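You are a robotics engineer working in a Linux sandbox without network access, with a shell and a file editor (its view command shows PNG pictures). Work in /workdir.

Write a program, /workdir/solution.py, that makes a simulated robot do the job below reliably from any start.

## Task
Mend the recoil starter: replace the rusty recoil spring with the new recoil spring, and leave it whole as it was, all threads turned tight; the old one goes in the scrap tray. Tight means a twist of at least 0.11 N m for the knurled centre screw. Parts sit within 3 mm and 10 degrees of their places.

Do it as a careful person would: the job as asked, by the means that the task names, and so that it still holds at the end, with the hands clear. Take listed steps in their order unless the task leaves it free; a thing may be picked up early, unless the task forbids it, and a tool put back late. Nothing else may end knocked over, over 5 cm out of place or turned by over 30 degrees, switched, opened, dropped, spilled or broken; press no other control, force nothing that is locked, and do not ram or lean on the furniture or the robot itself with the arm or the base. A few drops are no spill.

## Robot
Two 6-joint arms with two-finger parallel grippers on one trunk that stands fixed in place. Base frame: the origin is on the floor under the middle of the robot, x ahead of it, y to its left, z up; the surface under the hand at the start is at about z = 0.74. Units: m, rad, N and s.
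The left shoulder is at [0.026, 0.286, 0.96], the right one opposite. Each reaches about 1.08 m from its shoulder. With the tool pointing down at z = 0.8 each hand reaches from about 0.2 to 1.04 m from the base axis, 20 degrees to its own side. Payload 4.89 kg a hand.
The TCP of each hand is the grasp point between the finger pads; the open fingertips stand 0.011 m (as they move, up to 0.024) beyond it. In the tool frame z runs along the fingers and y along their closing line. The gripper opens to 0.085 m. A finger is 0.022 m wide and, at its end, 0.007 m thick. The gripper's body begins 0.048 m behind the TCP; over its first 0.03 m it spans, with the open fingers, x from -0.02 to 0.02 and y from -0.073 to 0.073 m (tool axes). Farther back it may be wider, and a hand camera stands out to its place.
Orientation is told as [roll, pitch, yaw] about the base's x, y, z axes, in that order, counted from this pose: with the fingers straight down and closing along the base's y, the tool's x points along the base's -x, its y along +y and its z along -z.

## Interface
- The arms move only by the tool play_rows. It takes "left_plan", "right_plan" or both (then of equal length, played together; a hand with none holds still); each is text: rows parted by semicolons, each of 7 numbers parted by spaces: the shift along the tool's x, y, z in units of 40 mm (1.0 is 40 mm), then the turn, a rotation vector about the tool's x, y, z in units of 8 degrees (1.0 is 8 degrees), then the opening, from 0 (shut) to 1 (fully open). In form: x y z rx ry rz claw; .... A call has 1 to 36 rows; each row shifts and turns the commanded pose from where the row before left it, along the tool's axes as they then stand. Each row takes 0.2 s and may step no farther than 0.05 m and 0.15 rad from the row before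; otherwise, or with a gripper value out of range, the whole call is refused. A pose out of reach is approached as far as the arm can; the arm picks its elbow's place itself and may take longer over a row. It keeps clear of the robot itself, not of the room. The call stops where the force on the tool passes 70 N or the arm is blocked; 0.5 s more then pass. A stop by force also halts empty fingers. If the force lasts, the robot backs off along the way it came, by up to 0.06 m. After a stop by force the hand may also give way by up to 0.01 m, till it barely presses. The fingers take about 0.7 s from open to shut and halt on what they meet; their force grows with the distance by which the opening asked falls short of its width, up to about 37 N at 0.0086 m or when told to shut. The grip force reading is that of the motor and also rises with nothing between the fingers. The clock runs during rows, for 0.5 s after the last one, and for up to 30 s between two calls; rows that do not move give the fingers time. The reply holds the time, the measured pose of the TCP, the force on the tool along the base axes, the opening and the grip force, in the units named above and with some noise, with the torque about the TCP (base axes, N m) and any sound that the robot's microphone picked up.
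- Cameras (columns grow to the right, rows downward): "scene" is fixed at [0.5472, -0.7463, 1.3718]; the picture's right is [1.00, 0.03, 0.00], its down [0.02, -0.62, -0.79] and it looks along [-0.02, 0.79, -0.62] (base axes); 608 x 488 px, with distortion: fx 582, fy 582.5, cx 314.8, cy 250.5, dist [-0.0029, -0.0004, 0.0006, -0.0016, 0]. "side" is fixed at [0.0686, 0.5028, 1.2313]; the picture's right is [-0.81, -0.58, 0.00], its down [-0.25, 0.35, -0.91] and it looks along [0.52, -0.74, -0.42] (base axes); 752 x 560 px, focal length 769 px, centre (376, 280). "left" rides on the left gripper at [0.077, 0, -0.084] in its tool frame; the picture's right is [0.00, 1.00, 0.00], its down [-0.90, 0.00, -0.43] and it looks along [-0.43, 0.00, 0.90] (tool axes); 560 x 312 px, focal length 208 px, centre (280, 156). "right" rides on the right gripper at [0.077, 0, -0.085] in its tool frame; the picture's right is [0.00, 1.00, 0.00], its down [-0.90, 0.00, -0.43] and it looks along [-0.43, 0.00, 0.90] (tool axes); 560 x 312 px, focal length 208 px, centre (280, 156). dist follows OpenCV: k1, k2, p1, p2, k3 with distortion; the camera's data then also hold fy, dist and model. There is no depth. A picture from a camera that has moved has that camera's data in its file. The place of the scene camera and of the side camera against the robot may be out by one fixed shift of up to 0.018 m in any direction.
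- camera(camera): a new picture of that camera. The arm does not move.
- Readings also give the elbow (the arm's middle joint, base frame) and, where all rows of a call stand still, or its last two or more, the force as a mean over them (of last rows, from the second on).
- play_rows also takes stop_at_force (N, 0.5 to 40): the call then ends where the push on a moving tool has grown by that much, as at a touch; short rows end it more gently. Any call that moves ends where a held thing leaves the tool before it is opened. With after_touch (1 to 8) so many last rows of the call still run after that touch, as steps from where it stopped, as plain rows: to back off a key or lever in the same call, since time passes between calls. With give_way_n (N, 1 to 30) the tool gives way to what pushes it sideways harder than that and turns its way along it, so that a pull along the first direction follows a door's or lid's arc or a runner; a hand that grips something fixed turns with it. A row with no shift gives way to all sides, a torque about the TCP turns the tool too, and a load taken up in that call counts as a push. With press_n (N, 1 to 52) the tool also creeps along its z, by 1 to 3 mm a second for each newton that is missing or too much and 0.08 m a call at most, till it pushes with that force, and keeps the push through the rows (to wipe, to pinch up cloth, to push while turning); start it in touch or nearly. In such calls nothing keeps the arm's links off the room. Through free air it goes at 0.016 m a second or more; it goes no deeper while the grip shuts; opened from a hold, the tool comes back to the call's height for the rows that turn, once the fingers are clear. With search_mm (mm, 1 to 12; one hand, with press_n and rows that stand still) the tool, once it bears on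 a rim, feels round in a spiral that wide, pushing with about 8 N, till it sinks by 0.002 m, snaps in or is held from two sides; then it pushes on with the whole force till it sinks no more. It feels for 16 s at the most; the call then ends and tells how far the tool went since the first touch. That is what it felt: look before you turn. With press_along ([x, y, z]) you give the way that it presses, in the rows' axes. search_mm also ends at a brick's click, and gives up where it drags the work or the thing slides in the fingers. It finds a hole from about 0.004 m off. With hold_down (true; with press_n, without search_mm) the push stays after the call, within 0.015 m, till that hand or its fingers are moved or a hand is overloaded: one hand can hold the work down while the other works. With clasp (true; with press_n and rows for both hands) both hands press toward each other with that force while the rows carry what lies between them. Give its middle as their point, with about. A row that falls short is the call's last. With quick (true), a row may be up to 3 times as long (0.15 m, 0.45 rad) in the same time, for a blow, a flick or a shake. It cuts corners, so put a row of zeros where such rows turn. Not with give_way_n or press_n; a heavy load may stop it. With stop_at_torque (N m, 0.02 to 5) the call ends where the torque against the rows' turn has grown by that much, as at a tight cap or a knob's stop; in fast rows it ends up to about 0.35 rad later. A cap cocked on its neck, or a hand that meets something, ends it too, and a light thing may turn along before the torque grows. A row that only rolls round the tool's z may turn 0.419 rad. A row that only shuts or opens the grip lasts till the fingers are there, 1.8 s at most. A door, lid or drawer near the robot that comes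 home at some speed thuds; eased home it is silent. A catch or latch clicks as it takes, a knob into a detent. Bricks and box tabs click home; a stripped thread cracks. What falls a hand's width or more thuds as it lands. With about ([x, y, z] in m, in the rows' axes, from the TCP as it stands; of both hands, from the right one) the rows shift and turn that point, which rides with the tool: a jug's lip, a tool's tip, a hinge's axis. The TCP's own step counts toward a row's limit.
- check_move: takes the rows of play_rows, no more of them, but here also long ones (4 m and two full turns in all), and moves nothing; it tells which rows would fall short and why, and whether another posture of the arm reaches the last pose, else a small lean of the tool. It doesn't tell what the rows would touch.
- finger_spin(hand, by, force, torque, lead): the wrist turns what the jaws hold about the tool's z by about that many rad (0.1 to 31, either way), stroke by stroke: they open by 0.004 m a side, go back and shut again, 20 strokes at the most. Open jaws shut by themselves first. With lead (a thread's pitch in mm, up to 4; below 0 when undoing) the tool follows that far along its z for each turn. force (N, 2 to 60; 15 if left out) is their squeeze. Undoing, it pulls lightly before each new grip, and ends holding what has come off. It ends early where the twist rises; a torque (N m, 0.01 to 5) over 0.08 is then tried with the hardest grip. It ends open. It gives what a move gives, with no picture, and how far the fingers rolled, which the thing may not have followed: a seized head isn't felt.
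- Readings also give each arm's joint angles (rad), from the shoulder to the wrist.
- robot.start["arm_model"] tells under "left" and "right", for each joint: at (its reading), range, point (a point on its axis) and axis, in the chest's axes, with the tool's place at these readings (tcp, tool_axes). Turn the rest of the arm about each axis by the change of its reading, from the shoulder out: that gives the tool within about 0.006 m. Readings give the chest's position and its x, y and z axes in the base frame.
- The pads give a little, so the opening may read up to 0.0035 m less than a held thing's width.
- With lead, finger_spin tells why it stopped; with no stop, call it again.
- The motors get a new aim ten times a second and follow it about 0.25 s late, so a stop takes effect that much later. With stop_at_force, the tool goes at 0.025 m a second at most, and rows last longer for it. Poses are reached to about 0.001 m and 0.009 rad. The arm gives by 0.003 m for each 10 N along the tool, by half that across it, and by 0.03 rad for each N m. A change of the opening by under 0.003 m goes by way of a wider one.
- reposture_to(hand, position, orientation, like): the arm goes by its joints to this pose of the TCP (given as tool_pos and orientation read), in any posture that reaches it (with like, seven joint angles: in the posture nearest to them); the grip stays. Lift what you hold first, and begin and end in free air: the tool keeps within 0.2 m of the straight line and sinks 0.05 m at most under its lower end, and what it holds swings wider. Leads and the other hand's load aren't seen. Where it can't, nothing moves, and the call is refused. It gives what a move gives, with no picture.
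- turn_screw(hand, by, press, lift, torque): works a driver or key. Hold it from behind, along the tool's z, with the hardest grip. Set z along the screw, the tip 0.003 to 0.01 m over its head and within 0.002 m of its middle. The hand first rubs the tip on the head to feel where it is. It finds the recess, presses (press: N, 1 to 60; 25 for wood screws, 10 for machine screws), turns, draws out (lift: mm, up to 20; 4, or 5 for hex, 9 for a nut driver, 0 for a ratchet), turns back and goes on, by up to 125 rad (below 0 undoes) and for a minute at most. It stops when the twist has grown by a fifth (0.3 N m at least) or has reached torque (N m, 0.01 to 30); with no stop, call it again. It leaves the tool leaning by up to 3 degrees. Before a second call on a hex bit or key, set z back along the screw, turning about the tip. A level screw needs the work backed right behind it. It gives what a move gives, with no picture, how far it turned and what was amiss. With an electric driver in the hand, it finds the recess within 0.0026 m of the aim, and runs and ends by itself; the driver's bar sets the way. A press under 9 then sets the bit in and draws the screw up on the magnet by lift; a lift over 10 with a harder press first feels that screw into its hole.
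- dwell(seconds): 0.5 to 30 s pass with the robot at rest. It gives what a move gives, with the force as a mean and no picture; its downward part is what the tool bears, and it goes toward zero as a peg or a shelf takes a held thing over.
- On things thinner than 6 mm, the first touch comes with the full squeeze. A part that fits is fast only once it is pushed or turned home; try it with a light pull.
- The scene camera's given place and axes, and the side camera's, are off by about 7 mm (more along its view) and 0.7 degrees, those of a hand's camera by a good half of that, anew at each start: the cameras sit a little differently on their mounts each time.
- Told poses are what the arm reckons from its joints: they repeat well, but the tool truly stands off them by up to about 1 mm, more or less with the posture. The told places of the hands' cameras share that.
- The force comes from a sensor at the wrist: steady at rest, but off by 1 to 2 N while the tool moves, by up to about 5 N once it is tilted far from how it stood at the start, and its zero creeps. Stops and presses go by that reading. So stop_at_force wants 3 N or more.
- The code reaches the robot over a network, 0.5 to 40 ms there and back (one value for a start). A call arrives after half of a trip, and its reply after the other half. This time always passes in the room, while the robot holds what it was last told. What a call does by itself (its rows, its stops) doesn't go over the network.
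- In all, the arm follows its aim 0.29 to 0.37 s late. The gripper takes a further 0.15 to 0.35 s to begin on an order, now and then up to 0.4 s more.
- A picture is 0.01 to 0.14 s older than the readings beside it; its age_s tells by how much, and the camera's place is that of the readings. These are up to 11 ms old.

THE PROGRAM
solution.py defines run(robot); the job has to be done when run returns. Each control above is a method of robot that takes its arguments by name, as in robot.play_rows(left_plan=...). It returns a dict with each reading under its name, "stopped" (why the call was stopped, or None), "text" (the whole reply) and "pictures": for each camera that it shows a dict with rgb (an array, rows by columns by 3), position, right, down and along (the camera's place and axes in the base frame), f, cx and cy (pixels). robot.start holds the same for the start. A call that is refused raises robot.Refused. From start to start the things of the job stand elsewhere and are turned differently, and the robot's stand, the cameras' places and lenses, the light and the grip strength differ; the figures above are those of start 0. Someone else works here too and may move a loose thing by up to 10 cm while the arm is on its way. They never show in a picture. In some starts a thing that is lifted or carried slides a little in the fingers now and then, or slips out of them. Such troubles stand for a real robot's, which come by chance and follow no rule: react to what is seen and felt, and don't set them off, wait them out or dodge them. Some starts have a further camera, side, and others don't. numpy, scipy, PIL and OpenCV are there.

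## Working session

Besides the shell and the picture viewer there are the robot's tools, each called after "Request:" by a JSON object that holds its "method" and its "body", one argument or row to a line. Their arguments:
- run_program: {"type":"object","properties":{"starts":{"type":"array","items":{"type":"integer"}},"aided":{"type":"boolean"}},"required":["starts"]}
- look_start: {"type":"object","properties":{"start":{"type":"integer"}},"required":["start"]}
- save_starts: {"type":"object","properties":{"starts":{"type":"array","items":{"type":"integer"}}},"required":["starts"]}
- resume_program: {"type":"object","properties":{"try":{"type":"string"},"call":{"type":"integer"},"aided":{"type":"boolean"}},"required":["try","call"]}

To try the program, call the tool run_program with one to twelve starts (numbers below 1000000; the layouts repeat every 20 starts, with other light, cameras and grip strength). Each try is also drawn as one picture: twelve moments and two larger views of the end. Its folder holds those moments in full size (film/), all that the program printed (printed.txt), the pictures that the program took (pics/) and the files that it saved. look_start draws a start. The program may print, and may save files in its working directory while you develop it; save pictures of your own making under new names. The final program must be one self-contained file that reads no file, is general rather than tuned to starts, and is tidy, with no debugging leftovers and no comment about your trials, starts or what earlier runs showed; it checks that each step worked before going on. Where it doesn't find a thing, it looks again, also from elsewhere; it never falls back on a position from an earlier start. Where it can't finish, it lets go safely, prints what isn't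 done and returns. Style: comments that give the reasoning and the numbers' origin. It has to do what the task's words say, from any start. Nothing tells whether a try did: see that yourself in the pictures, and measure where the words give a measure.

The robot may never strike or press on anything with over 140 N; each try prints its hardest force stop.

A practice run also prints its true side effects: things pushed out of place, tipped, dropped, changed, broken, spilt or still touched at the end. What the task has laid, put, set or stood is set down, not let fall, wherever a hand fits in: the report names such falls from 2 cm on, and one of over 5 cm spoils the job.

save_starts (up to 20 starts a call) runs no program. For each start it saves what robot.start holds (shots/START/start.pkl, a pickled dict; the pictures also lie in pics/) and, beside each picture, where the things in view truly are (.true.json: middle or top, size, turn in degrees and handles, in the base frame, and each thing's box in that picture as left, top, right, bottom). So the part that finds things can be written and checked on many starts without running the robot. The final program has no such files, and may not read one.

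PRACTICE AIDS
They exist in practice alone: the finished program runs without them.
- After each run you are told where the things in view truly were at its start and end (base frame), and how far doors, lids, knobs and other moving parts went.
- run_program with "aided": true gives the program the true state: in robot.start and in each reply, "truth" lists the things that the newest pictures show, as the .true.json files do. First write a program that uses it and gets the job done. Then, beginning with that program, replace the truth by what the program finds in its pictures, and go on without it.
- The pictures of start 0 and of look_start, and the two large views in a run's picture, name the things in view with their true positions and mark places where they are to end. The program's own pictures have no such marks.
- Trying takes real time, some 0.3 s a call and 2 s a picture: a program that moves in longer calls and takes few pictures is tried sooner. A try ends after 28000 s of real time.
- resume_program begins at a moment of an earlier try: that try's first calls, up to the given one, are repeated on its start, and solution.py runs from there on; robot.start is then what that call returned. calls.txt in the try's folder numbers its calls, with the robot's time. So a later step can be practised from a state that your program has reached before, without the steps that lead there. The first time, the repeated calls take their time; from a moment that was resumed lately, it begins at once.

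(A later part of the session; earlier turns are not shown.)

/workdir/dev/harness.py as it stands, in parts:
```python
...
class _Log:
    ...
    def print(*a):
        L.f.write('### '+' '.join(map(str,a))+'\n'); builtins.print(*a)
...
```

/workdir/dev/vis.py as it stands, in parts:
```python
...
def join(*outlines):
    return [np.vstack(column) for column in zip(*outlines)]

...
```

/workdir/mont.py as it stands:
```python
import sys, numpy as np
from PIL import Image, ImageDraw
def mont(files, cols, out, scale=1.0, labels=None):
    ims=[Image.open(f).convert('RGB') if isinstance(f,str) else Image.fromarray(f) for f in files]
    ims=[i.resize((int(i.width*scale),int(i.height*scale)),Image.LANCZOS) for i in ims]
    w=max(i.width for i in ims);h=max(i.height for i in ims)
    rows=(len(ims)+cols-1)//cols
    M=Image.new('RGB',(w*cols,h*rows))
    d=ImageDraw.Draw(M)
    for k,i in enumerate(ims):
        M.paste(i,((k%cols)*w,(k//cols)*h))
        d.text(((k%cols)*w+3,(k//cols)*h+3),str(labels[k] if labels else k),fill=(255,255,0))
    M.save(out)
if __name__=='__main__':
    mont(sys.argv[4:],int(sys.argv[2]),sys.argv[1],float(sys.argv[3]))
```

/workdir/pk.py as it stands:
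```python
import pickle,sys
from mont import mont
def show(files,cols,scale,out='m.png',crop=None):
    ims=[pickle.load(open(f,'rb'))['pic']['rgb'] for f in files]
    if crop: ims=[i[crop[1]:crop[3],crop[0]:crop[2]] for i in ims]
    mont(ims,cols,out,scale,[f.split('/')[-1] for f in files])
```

```bash
cd /workdir && for s in 2 6; do grep -n -E "screw_home|unscrew|###" runs/020_start$s/log.txt | cut -c1-520; echo; done; grep HELD runs/020_start6/log.txt | cut -c1-220
```

```text
34: 34   48.6 unscrew>look_down>travel>move p[509.8, 20.2, 1120.0] o[-0.0, 0.0, 0.0] w85.1 F[-0.5, 0.0, 0.0]
35: 35   51.4 unscrew>look_down>travel>move p[509.5, 20.7, 879.8] o[-0.0, 0.0, 0.0] w85.1 F[-0.3, 0.0, 0.5]
36: 36 PIC unscrew>look_down>look
37: 37   52.9 unscrew>straddle_screw>grip p[509.4, 20.7, 879.8] o[-0.0, 0.0, 0.0] w38.4 F[-0.3, 0.0, 0.5]
38: 38   54.2 unscrew>straddle_screw>move p[509.5, 20.6, 879.8] o[0.0, 0.0, 0.0] w38.4 F[-0.2, 0.1, 0.3]
39: 39   56.6 unscrew>straddle_screw>settle>move p[509.3, 20.9, 847.4] o[-0.0, 0.0, 0.0] w38.4 F[-0.5, 0.0, 0.4]
40: 40   57.9 unscrew>straddle_screw>settle>move p[509.3, 20.8, 847.4] o[-0.0, 0.0, 0.0] w38.4 F[-0.5, 0.1, 0.4]
41: 41   59.2 unscrew>straddle_screw>settle>move p[509.3, 20.8, 847.4] o[-0.0, 0.0, 0.0] w38.4 F[-0.2, 0.0, 0.1]
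42: 42  128.3 unscrew>spin p[509.7, 20.3, 850.2] o[0.0, -0.0, 2.08] w35.7 F[0.1, 0.0, -0.3] !! fingers rolled: -14.661
43: 43  129.9 unscrew>straddle_screw>grip p[509.7, 20.3, 850.2] o[0.0, -0.0, 2.08] w38.4 F[-0.1, 0.1, -0.4]
44: 44  133.9 unscrew>straddle_screw>move p[509.2, 20.4, 850.0] o[-0.0, -0.0, 0.0] w38.4 F[0.2, 0.0, -0.2]
45: 45  135.2 unscrew>straddle_screw>settle>move p[510.2, 20.7, 850.0] o[-0.0, -0.0, 0.0] w38.4 F[-0.2, 0.1, -0.2]
46: 46  136.4 unscrew>straddle_screw>settle>move p[510.4, 21.0, 850.0] o[0.0, 0.01, -0.0] w38.4 F[0.0, 0.1, 0.0]
47: 47  137.7 unscrew>straddle_screw>settle>move p[509.4, 20.5, 849.9] o[0.0, 0.01, -0.0] w38.4 F[0.2, 0.1, -0.3]
48: 48  205.7 unscrew>spin p[509.7, 20.4, 851.9] o[0.0, -0.01, 2.09] w35.7 F[0.0, 0.0, -0.3] !! fingers rolled: -14.661
49: 49  207.2 unscrew>straddle_screw>grip p[509.7, 20.4, 851.9] o[0.0, -0.01, 2.09] w38.4 F[0.0, 0.0, -0.3]
50: 50  211.3 unscrew>straddle_screw>move p[509.2, 20.6, 851.7] o[0.0, -0.0, -0.0] w38.4 F[0.0, 0.1, 0.0]
51: 51  212.6 unscrew>straddle_screw>settle>move p[510.0, 20.8, 852.4] o[0.0, -0.0, 0.0] w38.4 F[0.1, -0.3, -0.1]
52: 52  264.2 unscrew>spin p[509.7, 20.3, 858.9] o[0.0, -0.0, 1.95] w23.9 F[0.2, -0.1, -0.7] !! fingers rolled: -11.38 | stopped: it has come off its thread and is still held
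53: 53  265.1 unscrew>close_on>grip p[509.7, 20.3, 858.8] o[0.0, -0.0, 1.95] w23.9 F[0.1, -0.1, -0.7]
135:### Trying again: the new spring is no longer where it was.
221:220  549.4 screw_home>insert>carry>lift>move_to_height>move p[500.1, -143.8, 870.1] o[0.0, 0.0, 0.01] w23.9 F[0.4, 0.7, -0.7] HELD knurl true[0.1, -0.2, 25.1] est[0.2, 0.1, 25.3] tilt 1/0
222:221  552.2 screw_home>insert>carry>move p[509.9, 20.1, 871.0] o[0.0, 0.0, 0.01] w23.9 F[0.5, 0.6, -0.3] HELD knurl true[-0.1, -0.1, 25.0] est[0.2, 0.1, 25.3] tilt 1/0
223:222 PIC screw_home>insert>carry>measure_held>look
224:223  553.8 screw_home>insert>settle>move p[510.1, 19.9, 862.5] o[0.0, 0.0, 0.01] w23.9 F[0.8, 0.7, 0.1] HELD knurl true[0.1, -0.9, 24.5] est[0.2, 0.1, 25.3] tilt 1/0
225:224  555.0 screw_home>insert>settle>move p[510.1, 19.9, 862.5] o[0.0, 0.0, 0.01] w23.9 F[0.7, 0.6, 0.1] HELD knurl true[0.1, -0.9, 24.5] est[0.2, 0.1, 25.3] tilt 1/0
226:225  556.3 screw_home>insert>settle>move p[509.5, 20.4, 862.4] o[0.0, 0.0, 0.01] w23.9 F[0.5, 0.5, -0.3] HELD knurl true[-0.5, -0.4, 25.4] est[0.2, 0.1, 25.3] tilt 1/0
227:226  557.7 screw_home>insert>lower>move_to_height>move p[509.8, 20.6, 852.9] o[0.0, 0.0, 0.01] w23.9 F[0.5, 1.0, 1.3] HELD knurl true[-0.2, -0.6, 24.9] est[0.2, 0.1, 25.3] tilt 0/0 !! stopped in row 4 (left hand): the force on the tool changed by as much as was asked; the commanded pose now lies on the row's line, as far along as the tool got
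228:227  622.6 screw_home>spin p[509.6, 20.9, 851.9] o[0.02, 0.0, -3.12] w35.7 F[1.0, 0.8, 0.1] !! fingers rolled: 18.85
229:228  624.1 screw_home>straddle_screw>grip p[509.6, 20.9, 851.9] o[0.02, 0.0, -3.12] w38.4 F[0.6, 1.1, 0.0]
230:229  629.8 screw_home>straddle_screw>move p[509.2, 21.0, 851.7] o[-0.0, -0.0, -0.0] w38.4 F[0.8, 0.7, 0.0]
231:230  631.0 screw_home>straddle_screw>settle>move p[509.2, 20.9, 850.6] o[-0.0, -0.0, -0.01] w38.4 F[0.9, 0.8, 0.4]
232:231  632.3 screw_home>straddle_screw>settle>move p[510.1, 21.3, 850.7] o[-0.0, 0.0, 0.0] w38.4 F[0.5, 1.3, 0.5]
233:232  633.5 screw_home>straddle_screw>settle>move p[509.6, 19.7, 850.7] o[0.01, 0.0, 0.0] w38.4 F[0.5, 1.1, 0.4]
234:233  708.9 screw_home>spin p[509.6, 20.7, 849.0] o[-0.0, -0.0, -2.04] w35.7 F[1.1, 1.4, 0.0] !! fingers rolled: 17.872 | stopped: the twist at the wrist rose to the torque asked for
235:234  710.5 screw_home>bears_twist>straddle_screw>grip p[509.7, 20.7, 849.0] o[-0.0, -0.0, -2.04] w38.4 F[1.3, 1.4, 0.0]
236:235  714.5 screw_home>bears_twist>straddle_screw>move p[509.5, 20.7, 849.0] o[0.0, 0.0, 0.0] w38.4 F[1.1, 1.2, 0.4]
237:236  715.8 screw_home>bears_twist>straddle_screw>settle>move p[509.5, 20.4, 847.2] o[0.0, 0.0, 0.0] w38.4 F[1.3, 1.1, 0.7]
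238:237  717.2 screw_home>bears_twist>close_on>grip p[509.5, 20.4, 847.3] o[0.0, 0.0, 0.0] w23.9 F[1.0, 0.6, 0.8]
239:238  718.3 screw_home>bears_twist p[509.5, 20.4, 847.3] o[0.0, 0.0, 0.0] w23.9 F[1.1, 1.1, 0.8] HELD knurl true[-0.6, -0.4, 25.3] est[-0.3, 0.1, 25.3] tilt 0/0 !! stopped in row 3 (left hand): the torque grew by the amount asked; the commanded pose is now the measured one
240:239  719.8 screw_home>bears_twist>grip p[509.5, 20.4, 847.3] o[0.0, 0.0, 0.0] w38.4 F[1.4, 1.3, 0.6]
241:### The screw bears a twist of 0.02 N m.
242:240  722.2 screw_home>move_to_height>move p[509.5, 20.6, 880.3] o[0.0, 0.0, 0.0] w38.4 F[1.1, 1.0, -0.5]
243:241 PIC screw_home>expect>look
244:### The starter is mended, and the rusty spring is in the scrap tray.

34: 34   51.1 unscrew>look_down>travel>move p[559.5, 169.9, 1120.2] o[-0.0, -0.0, 0.01] w85.2 F[0.1, 0.3, 0.2]
35: 35   54.0 unscrew>look_down>travel>move p[560.0, 169.9, 880.2] o[-0.0, -0.0, -0.0] w85.2 F[-0.1, 0.1, 0.2]
36: 36 PIC unscrew>look_down>look
37: 37   55.5 unscrew>straddle_screw>grip p[560.0, 169.9, 880.2] o[-0.0, -0.0, -0.0] w38.0 F[0.2, 0.4, -0.2]
38: 38   56.7 unscrew>straddle_screw>move p[559.9, 169.8, 880.2] o[0.0, 0.0, -0.0] w38.0 F[0.0, 0.4, -0.1]
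39: 39   59.2 unscrew>straddle_screw>settle>move p[559.8, 169.9, 847.3] o[0.0, 0.0, -0.0] w38.0 F[0.3, 0.3, -0.3]
40: 40  127.8 unscrew>spin p[559.8, 169.7, 852.0] o[-0.0, -0.01, 2.44] w35.6 F[0.2, 0.3, -0.3] !! fingers rolled: -15.01
41: 41  129.3 unscrew>straddle_screw>grip p[559.8, 169.7, 852.0] o[-0.0, -0.01, 2.44] w38.4 F[-0.1, 0.4, -0.5]
42: 42  134.0 unscrew>straddle_screw>move p[559.7, 169.6, 852.1] o[0.01, 0.0, 0.0] w38.4 F[0.0, 0.3, -0.4]
43: 43  135.2 unscrew>straddle_screw>settle>move p[559.6, 169.6, 850.2] o[-0.0, -0.0, 0.0] w38.4 F[-0.1, 0.2, -0.1]
44: 44  202.4 unscrew>spin p[559.4, 169.5, 853.5] o[-0.01, -0.0, 2.44] w35.2 F[0.0, 0.0, 0.1] !! fingers rolled: -15.01
45: 45  203.9 unscrew>straddle_screw>grip p[559.4, 169.5, 853.5] o[-0.01, -0.0, 2.44] w38.0 F[0.0, 0.5, 0.5]
46: 46  208.5 unscrew>straddle_screw>move p[559.3, 169.3, 853.6] o[0.0, 0.0, 0.0] w38.0 F[0.5, 0.4, 0.5]
47: 47  209.8 unscrew>straddle_screw>settle>move p[559.6, 169.4, 852.8] o[0.0, 0.0, 0.0] w38.0 F[0.2, 0.1, 0.1]
48: 48  271.0 unscrew>spin p[559.7, 169.7, 854.6] o[0.0, -0.01, -0.17] w35.2 F[0.1, 0.1, 0.1] !! fingers rolled: -10.175 | stopped: the twist at the wrist rose to the torque asked for
49: 49  272.5 unscrew>straddle_screw>grip p[559.7, 169.7, 854.6] o[0.0, -0.01, -0.17] w38.4 F[-0.2, 0.1, 0.1]
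50: 50  273.9 unscrew>straddle_screw>move p[559.7, 169.7, 854.7] o[-0.0, -0.0, 0.0] w38.4 F[0.0, -0.3, 0.2]
51: 51  275.2 unscrew>straddle_screw>settle>move p[559.7, 169.7, 853.6] o[-0.0, -0.0, 0.0] w38.4 F[0.6, 0.1, -0.1]
52: 52  276.6 unscrew>close_on>grip p[559.6, 169.6, 853.7] o[0.0, 0.0, 0.0] w24.0 F[0.2, 0.0, 0.3]
53: 53  277.7 unscrew>move_to_height>move p[559.6, 169.6, 854.0] o[0.0, 0.0, 0.0] w24.0 F[0.3, 0.1, 0.2] HELD knurl true[-0.4, 0.3, 26.0] est[-0.0, -0.1, 25.7] tilt 0/0 !! stopped in row 3 (left hand): the force on the tool changed by as much as was asked; the commanded pose now lies on the row's line, as far along as the tool got
54: 54  279.0 unscrew>straddle_screw>grip p[559.5, 169.6, 854.0] o[0.0, 0.0, 0.0] w38.4 F[0.0, 0.5, -0.2]
55: 55  280.2 unscrew>straddle_screw>move p[559.5, 169.6, 853.9] o[0.0, 0.0, 0.0] w38.4 F[0.0, 0.6, -0.2]
56: 56  281.5 unscrew>straddle_screw>settle>move p[559.6, 169.7, 853.9] o[-0.0, 0.0, 0.0] w38.4 F[0.2, 0.3, -0.5]
57: 57  290.6 unscrew>spin p[559.5, 169.7, 858.6] o[0.0, 0.0, 2.44] w24.0 F[0.3, 0.1, -1.0] !! fingers rolled: -2.443 | stopped: it has come off its thread and is still held
58: 58  291.5 unscrew>close_on>grip p[559.5, 169.7, 858.6] o[0.0, 0.0, 2.44] w24.0 F[0.6, 0.0, -0.7]
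213:213  558.0 screw_home>insert>carry>lift>move_to_height>move p[547.6, 4.4, 871.1] o[0.0, -0.0, 0.0] w24.0 F[0.6, 0.4, -0.3] HELD knurl true[-1.3, 0.6, 25.1] est[-0.3, -0.1, 25.1] tilt 0/0
214:214  560.8 screw_home>insert>carry>move p[559.2, 169.8, 870.7] o[0.0, -0.0, 0.0] w24.0 F[-0.1, 0.3, -0.1] HELD knurl true[-0.7, 0.2, 25.7] est[-0.3, -0.1, 25.1] tilt 0/0
215:215 PIC screw_home>insert>carry>measure_held>look
216:216  562.3 screw_home>insert>settle>move p[559.0, 169.7, 862.5] o[0.0, -0.0, 0.0] w24.0 F[0.1, 0.4, -0.1] HELD knurl true[-0.9, 0.3, 25.5] est[-0.3, -0.1, 25.1] tilt 0/0
217:217  563.7 screw_home>insert>lower>move_to_height>move p[558.8, 169.7, 853.2] o[0.0, -0.0, 0.0] w24.0 F[-0.1, 0.8, 0.3] HELD knurl true[-1.1, 0.3, 25.2] est[-0.3, -0.1, 25.1] tilt 0/0 !! stopped in row 4 (left hand): the force on the tool changed by as much as was asked; the commanded pose now lies on the row's line, as far along as the tool got
218:218  627.5 screw_home>spin p[559.6, 170.0, 851.5] o[0.01, -0.01, -2.79] w35.6 F[0.3, 0.6, -0.4] !! fingers rolled: 18.5
219:219  629.0 screw_home>straddle_screw>grip p[559.6, 169.9, 851.5] o[0.01, -0.01, -2.79] w38.4 F[0.3, 0.6, -0.3]
220:220  634.2 screw_home>straddle_screw>move p[559.8, 170.0, 851.3] o[-0.0, 0.0, -0.0] w38.4 F[-0.1, 1.2, -0.7]
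221:221  635.5 screw_home>straddle_screw>settle>move p[559.8, 170.0, 850.2] o[-0.0, 0.0, -0.0] w38.4 F[0.3, 0.2, -0.2]
222:222  636.7 screw_home>straddle_screw>settle>move p[559.8, 170.0, 850.3] o[-0.0, 0.0, 0.0] w38.4 F[0.4, 1.0, -0.4]
223:223  638.0 screw_home>straddle_screw>settle>move p[558.8, 169.2, 850.3] o[0.0, -0.01, 0.0] w38.4 F[0.0, 0.7, 0.3]
224:224  703.6 screw_home>spin p[559.5, 170.0, 848.1] o[0.0, 0.0, -2.78] w35.2 F[0.2, 1.2, 0.1] !! fingers rolled: 18.5
225:225  705.0 screw_home>straddle_screw>grip p[559.5, 170.0, 848.1] o[0.0, 0.0, -2.78] w38.0 F[0.1, 1.0, -0.3]
226:226  710.1 screw_home>straddle_screw>move p[559.3, 169.9, 848.1] o[0.0, -0.0, 0.0] w38.0 F[-0.1, 0.5, 0.7]
227:227  711.4 screw_home>straddle_screw>settle>move p[559.6, 169.1, 847.3] o[0.0, -0.0, 0.0] w38.0 F[-0.1, 0.7, 0.1]
228:228  712.6 screw_home>straddle_screw>settle>move p[559.6, 169.1, 847.3] o[0.0, -0.0, 0.0] w38.0 F[-0.4, 0.5, 0.0]
229:229  713.9 screw_home>straddle_screw>settle>move p[559.3, 170.0, 847.2] o[0.0, 0.0, -0.0] w38.0 F[0.4, 0.7, 0.3]
230:230  727.5 screw_home>spin p[559.5, 170.0, 848.6] o[0.0, 0.0, -0.53] w35.2 F[0.2, 0.8, 0.1] !! fingers rolled: 0.314 | stopped: the twist at the wrist rose to the torque asked for
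231:231  729.0 screw_home>bears_twist>straddle_screw>grip p[559.5, 170.0, 848.6] o[0.0, 0.0, -0.53] w38.4 F[0.1, 0.6, 0.1]
232:232  730.8 screw_home>bears_twist>straddle_screw>move p[559.5, 170.0, 848.6] o[0.0, 0.0, 0.0] w38.4 F[0.1, 0.9, 0.0]
233:233  732.1 screw_home>bears_twist>straddle_screw>settle>move p[559.4, 170.0, 847.5] o[0.0, 0.0, 0.0] w38.4 F[0.1, 0.8, 0.2]
234:234  733.3 screw_home>bears_twist>close_on>grip p[559.9, 169.7, 847.6] o[0.0, 0.0, 0.0] w24.0 F[0.1, 3.3, 0.4]
235:235  734.7 screw_home>bears_twist p[559.7, 169.8, 847.6] o[0.0, -0.0, -0.0] w23.6 F[0.5, 1.6, 0.1] HELD knurl true[-0.3, 0.1, 25.6] est[0.3, -0.1, 25.6] tilt 0/0 !! stopped in row 4 (left hand): the torque grew by the amount asked; the commanded pose is now the measured one
236:236  736.0 screw_home>bears_twist>grip p[559.7, 169.8, 847.6] o[0.0, -0.0, -0.0] w38.4 F[0.1, 0.7, 0.4]
237:### The screw bears a twist of 0.02 N m.
238:237  738.4 screw_home>move_to_height>move p[559.5, 169.6, 879.9] o[0.0, -0.0, -0.0] w38.4 F[0.0, 0.5, -0.4]
239:238 PIC screw_home>expect>look
240:### The starter is mended, and the rusty spring is in the scrap tray.

 53  277.7 unscrew>move_to_height>move p[559.6, 169.6, 854.0] o[0.0, 0.0, 0.0] w24.0 F[0.3, 0.1, 0.2] HELD knurl true[-0.4, 0.3, 26.0] est[-0.0, -0.1, 25.7] tilt 0/0 !! stopped in row 3 (left hand): the force on the tool
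 59  293.1 into_stand>insert>carry>lift>move_to_height>move p[559.6, 169.8, 870.9] o[0.0, 0.0, 2.44] w24.0 F[0.5, 0.4, -0.5] HELD knurl true[0.1, -0.4, 24.9] est[-0.1, 0.0, 25.5] tilt 0/0
 60  297.8 into_stand>insert>carry>move p[549.7, 4.6, 870.5] o[0.0, 0.0, 0.01] w24.0 F[0.2, 0.1, -0.3] HELD knurl true[-0.3, 0.4, 25.5] est[-0.1, 0.0, 25.5] tilt 0/0
 62  301.7 into_stand>insert>settle>move p[550.0, 4.4, 803.4] o[0.0, 0.0, 0.01] w24.0 F[-0.2, 0.3, -0.5] HELD knurl true[-1.0, 0.6, 25.4] est[-0.1, 0.0, 25.5] tilt 0/0
 63  302.9 into_stand>insert>settle>move p[550.1, 4.4, 803.5] o[0.0, 0.0, 0.01] w24.0 F[-0.1, -0.1, -0.2] HELD knurl true[-0.9, 0.6, 25.5] est[-0.1, 0.0, 25.5] tilt 0/0
 64  304.2 into_stand>insert>settle>move p[548.7, 4.6, 803.3] o[0.0, 0.0, 0.01] w24.0 F[0.0, 0.2, -0.8] HELD knurl true[-0.3, 0.4, 25.3] est[-0.1, 0.0, 25.5] tilt 0/0
 65  305.9 into_stand>insert>lower>move_to_height>move p[548.9, 4.7, 787.1] o[0.0, 0.0, 0.01] w24.0 F[0.0, 0.0, 0.8] HELD knurl true[-0.1, 0.3, 25.1] est[-0.1, 0.0, 25.5] tilt 0/0 !! stopped in row 6 (left hand): the for
 66  307.2 into_stand>release>grip p[548.9, 4.7, 787.0] o[0.0, 0.0, 0.01] w38.4 F[-0.5, 0.4, -0.1] HELD knurl true[-0.1, 0.3, 25.0] est[-0.1, 0.0, 25.5] tilt 0/0
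 81  327.7 onto_bench>carry>lift>move_to_height>move p[559.5, 170.6, 861.6] o[0.0, -0.0, 0.01] w26.0 F[-0.3, -0.2, -0.8] HELD cam p true[-0.3, 0.4, 28.6] est[-0.0, -0.2, 29.1] tilt 0/0
 82  331.0 onto_bench>carry>move p[469.7, 354.5, 861.9] o[0.0, -0.01, 0.01] w26.0 F[0.3, 0.1, -0.6] HELD cam p true[-0.1, 0.5, 28.9] est[-0.0, -0.2, 29.1] tilt 0/0
 84  335.8 onto_bench>lower>move_to_height>move p[470.7, 354.6, 769.2] o[0.0, -0.01, 0.01] w26.0 F[-0.2, 0.1, -0.5] HELD cam p true[-0.1, 0.4, 29.2] est[-0.0, -0.2, 29.1] tilt 0/0 !! stopped in row 21 (left hand): the fo
 85  337.0 onto_bench>release>grip p[470.7, 354.6, 769.2] o[0.0, -0.01, 0.01] w40.0 F[-0.2, 0.1, 0.0] HELD cam p true[-0.1, 0.4, 29.2] est[-0.0, -0.2, 29.1] tilt 0/0
104  369.2 onto_bench>carry>lift>move_to_height>move p[559.2, 169.7, 872.7] o[0.0, 0.0, 1.62] w56.0 F[0.6, 0.4, -1.3] HELD rope  true[-0.4, 0.0, 40.7] est[0.0, -0.3, 40.0] tilt 0/0
105  372.3 onto_bench>carry>move p[384.1, 255.0, 872.2] o[0.0, 0.0, 1.62] w56.0 F[0.2, 0.0, -1.2] HELD rope  true[-1.1, -0.1, 40.2] est[0.0, -0.3, 40.0] tilt 0/0
107  377.1 onto_bench>lower>move_to_height>move p[383.6, 255.9, 779.8] o[0.0, 0.0, 1.62] w56.0 F[-0.3, 0.0, 0.3] HELD rope  true[-0.2, -0.5, 39.8] est[0.0, -0.3, 40.0] tilt 0/0 !! stopped in row 21 (left hand): the force
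108  378.3 onto_bench>release>grip p[383.5, 255.9, 779.8] o[0.0, 0.0, 1.62] w70.0 F[0.2, 0.3, 0.1] HELD rope  true[-0.2, -0.6, 39.8] est[0.0, -0.3, 40.0] tilt 0/0
123  405.5 into_tray>lift>move_to_height>move p[560.7, 169.7, 857.6] o[-0.01, 0.0, 0.0] w52.0 F[0.1, 0.6, -1.3] HELD rusty true[-1.4, 0.5, 25.1] est[-0.5, 0.0, 25.1] tilt 0/0
124  409.8 into_tray>carry>move p[518.5, -135.5, 856.4] o[-0.01, 0.0, 0.0] w52.0 F[0.5, 0.8, -0.8] HELD rusty true[-0.6, 0.7, 24.9] est[-0.5, 0.0, 25.1] tilt 0/0
126  411.4 into_tray>carry>move p[504.2, -150.5, 856.2] o[-0.01, 0.0, 0.0] w52.0 F[0.0, 0.8, -0.8] HELD rusty true[-0.9, 0.7, 24.7] est[-0.5, 0.0, 25.1] tilt 0/0
128  413.0 into_tray>carry>move p[521.5, -135.1, 856.0] o[-0.01, 0.0, 0.0] w52.0 F[-0.3, 0.1, -1.0] HELD rusty true[-0.6, 0.3, 25.5] est[-0.5, 0.0, 25.1] tilt 0/0
130  417.6 into_tray>lower>move_to_height>move p[521.4, -136.1, 768.9] o[-0.01, 0.0, 0.0] w52.0 F[0.5, 0.7, 0.8] HELD rusty true[-0.7, 0.3, 25.4] est[-0.5, 0.0, 25.1] tilt 0/0 !! stopped in row 20 (left hand): the force 
131  418.9 into_tray>release>grip p[521.4, -136.1, 768.9] o[-0.01, 0.0, 0.0] w66.0 F[0.1, 0.8, 0.2] HELD rusty true[-0.7, 0.3, 25.4] est[-0.5, 0.0, 25.1] tilt 0/0
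149  447.3 onto_post>insert>carry>lift>move_to_height>move p[384.8, 41.2, 858.3] o[0.0, 0.0, 0.0] w51.2 F[0.4, 0.5, -1.0] HELD new r true[-0.2, -0.2, 24.8] est[0.4, 0.2, 25.4] tilt 0/0
150  450.6 onto_post>insert>carry>move p[560.0, 169.5, 858.4] o[0.0, 0.0, 0.0] w51.2 F[-0.4, 0.3, -1.3] HELD new r true[0.0, 0.4, 25.9] est[0.4, 0.2, 25.4] tilt 0/0
152  452.0 onto_post>insert>settle>move p[559.9, 169.1, 850.9] o[0.0, 0.0, 0.0] w51.2 F[0.5, 0.1, -0.6] HELD new r true[-0.1, 0.8, 25.4] est[0.4, 0.2, 25.4] tilt 0/0
153  456.0 onto_post>insert>lower>move_to_height>move p[559.9, 169.3, 779.2] o[0.0, 0.0, 0.0] w51.2 F[-0.1, 0.4, 0.0] HELD new r true[-0.1, 0.7, 24.7] est[0.4, 0.2, 25.4] tilt 0/0 !! stopped in row 17 (left hand): the fo
154  457.2 onto_post>release>grip p[559.9, 169.3, 779.2] o[0.0, 0.0, 0.0] w66.4 F[-0.1, 0.6, 0.1] HELD new r true[-0.1, 0.7, 24.7] est[0.4, 0.2, 25.4] tilt 0/0
170  487.6 onto_post>insert>carry>lift>move_to_height>move p[383.8, 256.7, 872.2] o[-0.0, 0.0, -1.56] w56.0 F[-0.4, 0.5, -0.9] HELD rope  true[0.2, 0.3, 39.2] est[-0.2, 0.3, 39.0] tilt 0/0
171  490.6 onto_post>insert>carry>move p[559.3, 169.9, 872.4] o[-0.0, 0.0, -1.53] w56.0 F[-0.3, 0.7, -0.6] HELD rope  true[0.0, 0.9, 39.4] est[-0.2, 0.3, 39.0] tilt 0/0
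173  492.1 onto_post>insert>settle>move p[559.4, 169.9, 864.2] o[0.0, 0.0, -1.53] w56.0 F[0.6, 0.5, -0.1] HELD rope  true[-0.0, 0.6, 39.2] est[-0.2, 0.3, 39.0] tilt 0/0
174  495.5 onto_post>insert>lower>move_to_height>move p[559.2, 169.9, 806.2] o[0.0, 0.0, -1.53] w56.0 F[0.4, 0.7, 0.8] HELD rope  true[-0.0, 0.8, 39.2] est[-0.2, 0.3, 39.0] tilt 0/0 !! stopped in row 14 (left hand): the 
175  496.7 onto_post>release>grip p[559.1, 169.9, 806.2] o[0.0, 0.0, -1.53] w70.0 F[0.5, 0.5, 0.4] HELD rope  true[0.0, -0.1, 39.2] est[-0.2, 0.3, 39.0] tilt 0/0
190  523.0 onto_post>insert>carry>lift>move_to_height>move p[470.0, 354.2, 861.6] o[0.0, 0.0, -0.0] w26.0 F[0.2, 0.4, -0.8] HELD cam p true[0.0, 0.8, 28.6] est[0.4, -0.3, 28.6] tilt 0/0
191  526.3 onto_post>insert>carry>move p[560.7, 168.9, 861.0] o[0.0, 0.0, -0.0] w26.0 F[-0.2, 0.7, -0.4] HELD cam p true[-0.3, 1.1, 28.0] est[0.4, -0.3, 28.6] tilt 0/0
193  527.8 onto_post>insert>settle>move p[560.2, 169.7, 853.8] o[0.0, 0.0, -0.0] w26.0 F[-0.3, 0.8, -0.4] HELD cam p true[0.2, 0.3, 28.8] est[0.4, -0.3, 28.6] tilt 0/0
194  529.5 onto_post>insert>lower>move_to_height>move p[560.4, 170.0, 837.3] o[0.0, 0.0, -0.0] w26.0 F[-0.4, 0.3, 0.8] HELD cam p true[-0.6, -0.1, 28.3] est[0.4, -0.3, 28.6] tilt 0/0 !! stopped in row 6 (left hand): the 
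195  530.8 onto_post>release>grip p[560.4, 170.0, 837.3] o[0.0, 0.0, -0.0] w40.0 F[-0.1, 0.3, 0.3] HELD cam p true[-0.6, -0.0, 28.3] est[0.4, -0.3, 28.6] tilt 0/0
213  558.0 screw_home>insert>carry>lift>move_to_height>move p[547.6, 4.4, 871.1] o[0.0, -0.0, 0.0] w24.0 F[0.6, 0.4, -0.3] HELD knurl true[-1.3, 0.6, 25.1] est[-0.3, -0.1, 25.1] tilt 0/0
214  560.8 screw_home>insert>carry>move p[559.2, 169.8, 870.7] o[0.0, -0.0, 0.0] w24.0 F[-0.1, 0.3, -0.1] HELD knurl true[-0.7, 0.2, 25.7] est[-0.3, -0.1, 25.1] tilt 0/0
216  562.3 screw_home>insert>settle>move p[559.0, 169.7, 862.5] o[0.0, -0.0, 0.0] w24.0 F[0.1, 0.4, -0.1] HELD knurl true[-0.9, 0.3, 25.5] est[-0.3, -0.1, 25.1] tilt 0/0
217  563.7 screw_home>insert>lower>move_to_height>move p[558.8, 169.7, 853.2] o[0.0, -0.0, 0.0] w24.0 F[-0.1, 0.8, 0.3] HELD knurl true[-1.1, 0.3, 25.2] est[-0.3, -0.1, 25.1] tilt 0/0 !! stopped in row 4 (left hand): the
235  734.7 screw_home>bears_twist p[559.7, 169.8, 847.6] o[0.0, -0.0, -0.0] w23.6 F[0.5, 1.6, 0.1] HELD knurl true[-0.3, 0.1, 25.6] est[0.3, -0.1, 25.6] tilt 0/0 !! stopped in row 4 (left hand): the torque grew by the am
```

```bash
cd /workdir && sed -n 125,140p runs/020_start2/log.txt | cut -c1-200; sed -n 234,240p runs/020_start2/calls.txt | cut -c1-200; cat > solution.py <<'E'
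import math
def run(robot):
    r=robot.start
    print(r['left_torque'],r['left_orientation'],r['left_joint angles'][-1])
    for k in range(14):
        r=robot.play_rows(left_plan="0 0 0 0 0 %.5f 0;0 0 0 0 0 0 0;0 0 0 0 0 0 0;0 0 0 0 0 0 0"%(0.003/math.radians(8)))
        y=[t for t in r['truth'] if 'screw' in t['name']]
        print(k,r['left_torque'],r['left_orientation'],r['left_joint angles'][-1],r['stopped'],y and y[0].get('yaw'),y and {a:b for a,b in y[0].items() if a not in('box','name','size')}, r.get('sound'))
    print(r['text'])
E
```

```text
125  394.4 into_tray>move_to_height>move p[470.0, -287.1, 910.5] o[0.0, 0.0, -0.0] w66.1 F[0.2, 0.5, -0.4]
126 PIC into_tray>look
127  395.3 take>grip p[470.1, -287.1, 910.4] o[0.0, 0.0, -0.0] w66.1 F[0.3, 0.4, -0.4]
128  397.6 take>locate>look_down>travel>move p[430.1, -124.8, 910.3] o[0.0, 0.0, -0.0] w66.1 F[0.3, -0.1, -0.5]
129  399.1 take>locate>look_down>travel>move p[430.2, -124.9, 880.1] o[0.0, 0.0, 0.0] w66.1 F[0.1, 0.5, 0.6]
130 PIC take>locate>look_down>look
131  400.0 take>grip p[430.2, -124.9, 880.2] o[0.0, 0.0, 0.0] w66.1 F[0.1, 0.3, 0.5]
132  401.2 take>move p[430.2, -124.9, 880.2] o[0.0, 0.0, 0.0] w66.1 F[0.4, 0.0, 0.3]
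133  405.5 take>settle>move p[430.4, -124.7, 800.3] o[-0.0, -0.0, -0.0] w66.1 F[0.3, 0.1, 0.6]
134 PIC take>look
### Trying again: the new spring is no longer where it was.
135  409.8 withdraw>move_to_height>move p[430.2, -124.9, 879.8] o[-0.0, -0.0, -0.0] w66.1 F[0.3, 0.4, -0.9]
136  410.7 take>grip p[430.2, -124.8, 879.7] o[-0.0, -0.0, -0.0] w66.1 F[0.4, 0.3, -0.8]
137  411.9 take>locate>look_down>travel>move p[430.2, -124.9, 879.7] o[-0.0, -0.0, -0.0] w66.1 F[0.5, 0.4, -0.7]
138 PIC take>locate>look_down>look
139  413.7 take>locate>look_down>travel>move p[363.0, -80.7, 880.5] o[-0.0, -0.0, -0.0] w66.1 F[0.2, 0.1, -0.5]
234 710.5 s play_rows
235 714.5 s play_rows
236 715.8 s play_rows
237 717.2 s play_rows
238 718.3 s play_rows
239 719.8 s play_rows
240 722.2 s play_rows
```

Request:
{"method": "resume_program", "body": {
  "try": "020_start2",
  "call": 237,
  "aided": true
}}

```text
start 2: the simulator could not run this start; take another
```

Request:
{"method": "resume_program", "body": {
  "try": "020_start6",
  "call": 234,
  "aided": true
}}

```text
start 6: the program ran to its end; ended at 754 s after 14 calls; force stops 0; side effects: rs screw is still touched; picture: runs/022_start6/film.png
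truly, at the start (base frame, m): new recoil spring middle [0.386, 0.041, 0.747], turned -140.0 degrees; rope reel middle [0.56, 0.17, 0.785], turned -90.0 degrees; yellow starter pawl middle [0.56, 0.152, 0.8], turned -90.0 degrees; yellow starter pawl middle [0.56, 0.189, 0.8], turned 90.0 degrees; cam plate middle [0.56, 0.17, 0.815], turned -90.0 degrees; knurled centre screw middle [0.56, 0.17, 0.823], turned -90.0 degrees; scrap tray top [0.52, -0.135, 0.744], turned 90.0 degrees; scrap tray middle [0.52, -0.135, 0.754], turned -90.0 degrees; starter leaflet middle [0.867, 0.076, 0.873], turned -107.0 degrees
truly, at the end (base frame, m): new recoil spring middle [0.56, 0.17, 0.761], turned -140.0 degrees; rope reel middle [0.559, 0.17, 0.785], turned -88.0 degrees; yellow starter pawl middle [0.56, 0.151, 0.8], turned -88.0 degrees; yellow starter pawl middle [0.559, 0.189, 0.8], turned 92.0 degrees; cam plate middle [0.561, 0.17, 0.815], turned -90.0 degrees; knurled centre screw middle [0.56, 0.17, 0.823], turned -24.0 degrees; rusty recoil spring middle [0.522, -0.136, 0.75], turned -90.0 degrees; scrap tray top [0.52, -0.135, 0.744], turned 90.0 degrees; starter leaflet middle [0.867, 0.076, 0.873], turned -107.0 degrees; scrap tray middle [0.52, -0.135, 0.754], turned -90.0 degrees; bronze pivot bush middle [0.59, -0.52, 0.757], turned -90.0 degrees; bronze pivot bush middle [0.59, -0.47, 0.757], turned -90.0 degrees; rubber damper middle [0.648, -0.52, 0.756], turned -90.0 degrees; rubber damper middle [0.648, -0.47, 0.756], turned -90.0 degrees
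 None -24.0 {'centre': [0.56, 0.17, 0.823], 'yaw': -24.0, 'tilt': 0, 'foot_top_z': [0.81, 0.836]} None
4 [0.0, 0.02, 0.15] [0.005, -0.004, -0.007] 0.218 None -24.0 {'centre': [0.56, 0.17, 0.823], 'yaw': -24.0, 'tilt': 0, 'foot_top_z': [0.81, 0.836]} None
5 [0.04, -0.03, 0.13] [0.005, -0.004, -0.009] 0.218 None -24.0 {'centre': [0.56, 0.17, 0.823], 'yaw': -24.0, 'tilt': 0, 'foot_top_z': [0.81, 0.836]} None
6 [0.15, 0.08, 0.08] [0.0, -0.002, -0.014] 0.208 None -24.0 {'centre': [0.56, 0.17, 0.823], 'yaw': -24.0, 'tilt': 0, 'foot_top_z': [0.81, 0.836]} None
7 [-0.05, 0.01, 0.16] [0.002, -0.003, -0.019] 0.204 None -24.0 {'centre': [0.56, 0.17, 0.823], 'yaw': -24.0, 'tilt': 0, 'foot_top_z': [0.81, 0.836]} None
8 [0.01, -0.01, 0.14] [0.003, -0.003, -0.019] 0.204 None -24.0 {'centre': [0.56, 0.17, 0.823], 'yaw': -24.0, 'tilt': 0, 'foot_top_z': [0.81, 0.836]} None
9 [0.05, 0.0, 0.12] [0.005, -0.003, -0.019] 0.204 None -24.0 {'centre': [0.56, 0.17, 0.823], 'yaw': -24.0, 'tilt': 0, 'foot_top_z': [0.81, 0.836]} None
10 [0.07, -0.02, 0.09] [0.005, -0.003, -0.021] 0.204 None -24.0 {'centre': [0.56, 0.17, 0.823], 'yaw': -24.0, 'tilt': 0, 'foot_top_z': [0.81, 0.836]} None
11 [0.11, 0.02, 0.11] [0.002, -0.004, -0.029] 0.192 None -24.0 {'centre': [0.56, 0.17, 0.823], 'yaw': -24.0, 'tilt': 0, 'foot_top_z': [0.81, 0.836]} None
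12 [0.19, -0.03, 0.05] [0.002, -0.003, -0.032] 0.192 None -24.0 {'centre': [0.56, 0.17, 0.823], 'yaw': -24.0, 'tilt': 0, 'foot_top_z': [0.81, 0.836]} None
13 [0.01, 0.02, 0.15] [0.003, -0.004, -0.037] 0.187 None -24.0 {'centre': [0.56, 0.17, 0.823], 'yaw': -24.0, 'tilt': 0, 'foot_top_z': [0.81, 0.836]} None
time_s: 753.6
left_tool_pos: [0.5597, 0.1699, 0.8475]
left_orientation: [0.003, -0.004, -0.037]
left_ft_force: [0.4, -0.1, -0.1]
left_mean force: [0.05, 0.08, 0.13]
left_torque: [0.01, 0.02, 0.15]
left_grip_width: 0.0236
left_finger_force: 44.0
left_joint angles: [0.223, 0.372, 0.0, 1.946, 2.321, 1.574, 0.187]
left_elbow: [0.209, 0.3789, 1.3561]
right_tool_pos: [0.4506, -0.5512, 1.1501]
right_orientation: [0.002, 0.0, -0.002]
right_ft_force: [-0.1, -0.7, -0.4]
right_mean force: [-0.14, -0.59, -0.16]
right_torque: [0.09, 0.0, -0.01]
right_grip_width: 0.0852
right_finger_force: 0.0
right_joint angles: [-0.656, -0.241, 0.0, 1.763, 1.52, 1.569, -0.654]
right_elbow: [-0.0162, -0.352, 1.3729]
left joints allow a turn about the tool's z of: [3.142, -2.793]
chest position: [-0.0001, -0.0, 0.96]
chest axes: [[1.0, 0.0, 0.0], [0.0, 1.0, 0.0], [0.0, 0.0, 1.0]]
```

```bash
cd /workdir && cat > solution.py <<'E'
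import math
def run(robot):
    f=open('o.txt','w')
    def show(k,r):
        y=[t for t in r['truth'] if 'screw' in t['name']]
        print(k,r['left_torque'],r['left_orientation'][2],r['stopped'],y and y[0].get('yaw'),[l for l in r['text'].split('\n') if not l.startswith(('left','right','chest','time'))],file=f)
    for rate in (0.01,0.02,0.04):
        for k in range(2):
            r=robot.play_rows(left_plan=";".join(3*["0 0 0 0 0 %.5f 0"%(rate/math.radians(8))]))
            show(rate,r)
    r=robot.play_rows(left_plan="0 0 0 0 0 0 0.45")
    for t in (0.16,0.2,0.25,0.3):
        r=robot.finger_spin(hand='left',by=3,force=15,torque=t,lead=1)
        show(t,r)
    r=robot.play_rows(left_plan="0 0 0 0 0 0 0")
    for k in range(12):
        r=robot.play_rows(left_plan=";".join(3*["0 0 0 0 0 %.5f 0"%(-0.01/math.radians(8))]))
        show('undo',r)
E
```

```text
(no output)
```

Request:
{"method": "resume_program", "body": {
  "try": "020_start6",
  "call": 234,
  "aided": true
}}

```text
start 6: the program ran to its end; ended at 808 s after 24 calls; force stops 0; side effects: rs screw is still touched; picture: runs/023_start6/film.png
truly, at the start (base frame, m): new recoil spring middle [0.386, 0.041, 0.747], turned -140.0 degrees; rope reel middle [0.56, 0.17, 0.785], turned -90.0 degrees; yellow starter pawl middle [0.56, 0.152, 0.8], turned -90.0 degrees; yellow starter pawl middle [0.56, 0.189, 0.8], turned 90.0 degrees; cam plate middle [0.56, 0.17, 0.815], turned -90.0 degrees; knurled centre screw middle [0.56, 0.17, 0.823], turned -90.0 degrees; scrap tray top [0.52, -0.135, 0.744], turned 90.0 degrees; scrap tray middle [0.52, -0.135, 0.754], turned -90.0 degrees; starter leaflet middle [0.867, 0.076, 0.873], turned -107.0 degrees
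truly, at the end (base frame, m): rope reel middle [0.559, 0.17, 0.785], turned -88.0 degrees; yellow starter pawl middle [0.56, 0.151, 0.8], turned -88.0 degrees; yellow starter pawl middle [0.559, 0.189, 0.8], turned 92.0 degrees; cam plate middle [0.561, 0.17, 0.815], turned -90.0 degrees; knurled centre screw middle [0.56, 0.17, 0.823], turned -6.0 degrees; rusty recoil spring middle [0.522, -0.136, 0.75], turned -90.0 degrees; scrap tray top [0.52, -0.135, 0.744], turned 90.0 degrees; starter leaflet middle [0.867, 0.076, 0.873], turned -107.0 degrees; scrap tray middle [0.52, -0.135, 0.754], turned -90.0 degrees
```

```bash
cd /workdir && cat runs/023_start6/o.txt
```

```text
0.01 [-0.11, 0.04, 0.2] -0.021 None -24.0 []
0.01 [-0.12, -0.05, 0.16] -0.056 None -24.0 []
0.02 [-0.12, 0.02, 0.15] -0.113 None -24.0 []
0.02 [-0.06, 0.0, 0.22] -0.169 None -26.0 []
0.04 [-0.08, 0.0, 0.32] -0.29 None -31.0 []
0.04 [-0.1, -0.02, 0.47] -0.407 None -31.0 []
0.16 [-0.07, 0.06, 0.0] -0.43 the twist at the wrist rose to the torque asked for -28.0 ['fingers rolled: 0.0', 'strokes: 2', 'stopped: the twist at the wrist rose to the torque asked for']
0.2 [-0.02, 0.08, 0.02] -0.587 the twist at the wrist rose to the torque asked for -29.0 ['fingers rolled: 0.0', 'strokes: 2', 'stopped: the twist at the wrist rose to the torque asked for']
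0.25 [-0.09, 0.04, 0.02] -0.822 the twist at the wrist rose to the torque asked for -31.0 ['fingers rolled: 0.0', 'strokes: 2', 'stopped: the twist at the wrist rose to the torque asked for']
0.3 [-0.08, 0.03, 0.01] -0.995 the twist at the wrist rose to the torque asked for -27.0 ['fingers rolled: 0.105', 'strokes: 2', 'stopped: the twist at the wrist rose to the torque asked for']
undo [-0.06, 0.01, -0.17] -0.97 None -26.0 []
undo [-0.09, 0.01, -0.16] -0.936 None -24.0 []
undo [-0.08, 0.01, -0.16] -0.911 None -22.0 []
undo [-0.1, -0.07, -0.14] -0.875 None -20.0 []
undo [-0.1, 0.06, -0.14] -0.847 None -18.0 []
undo [-0.16, 0.02, -0.12] -0.82 None -17.0 []
undo [-0.09, 0.06, -0.11] -0.787 None -15.0 []
undo [-0.08, 0.09, -0.09] -0.759 None -13.0 []
undo [-0.11, 0.06, -0.08] -0.729 None -12.0 []
undo [-0.09, 0.06, -0.07] -0.698 None -10.0 []
undo [-0.08, 0.06, -0.05] -0.668 None -8.0 []
undo [-0.05, 0.01, -0.04] -0.637 None -6.0 []
```

```bash
cd /workdir && grep -n "PIC" runs/020_start2/log.txt | sed -n 1,80p | awk '{printf "%s:%s  ", $1,$NF}' ; python3 -c "
from pk import show
import glob,pickle
fs=sorted(glob.glob('runs/020_start2/c*.pkl'))
fs=[f for f in fs if 105<int(f[-7:-4])<175]
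show(fs,5,1.6,crop=(170,30,390,220))"
```

```text
7::survey>seek>views_from_high>look  10::survey>seek>views_from_high>look  13::survey>calibrate>look_down>look  16::survey>calibrate>look  18::survey>calibrate>look  21::survey>calibrate>look_down>look  23::survey>calibrate>look_down>look  27::survey>map_bench>views_from_high>look  30::survey>seek>views_from_high>look  33::survey>seek>views_from_high>look  36::unscrew>look_down>look  56::into_stand>insert>carry>measure_held>look  63::into_stand>expect>look  67::take>locate>look_down>look  71::take>look  75::take>look  78::onto_bench>carry>measure_held>look  82::onto_bench>expect>look  86::take>locate>look_down>look  92::take>look  98::take>look  101:101:onto_bench>carry>measure_held>look  105:105:onto_bench>expect>look  109:109:take>locate>look_down>look  114:114:take>look  118:118:take>look  121:121:into_tray>carry>measure_held>look  126:126:into_tray>look  130:130:take>locate>look_down>look  134:134:take>look  139:138:take>locate>look_down>look  141:140:take>locate>look_down>look  146:145:take>look  152:151:take>look  155:154:onto_post>insert>carry>measure_held>look  162:161:onto_post>expect>look  166:165:take>locate>look_down>look  172:171:take>look  176:175:take>look  179:178:onto_post>insert>carry>measure_held>look  186:185:onto_post>expect>look  190:189:take>locate>look_down>look  194:193:take>look  198:197:take>look  201:200:onto_post>insert>carry>measure_held>look  208:207:onto_post>expect>look  212:211:take>locate>look_down>look  216:215:take>look  220:219:take>look  223:222:screw_home>insert>carry>measure_held>look  243:241:screw_home>expect>look  
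```

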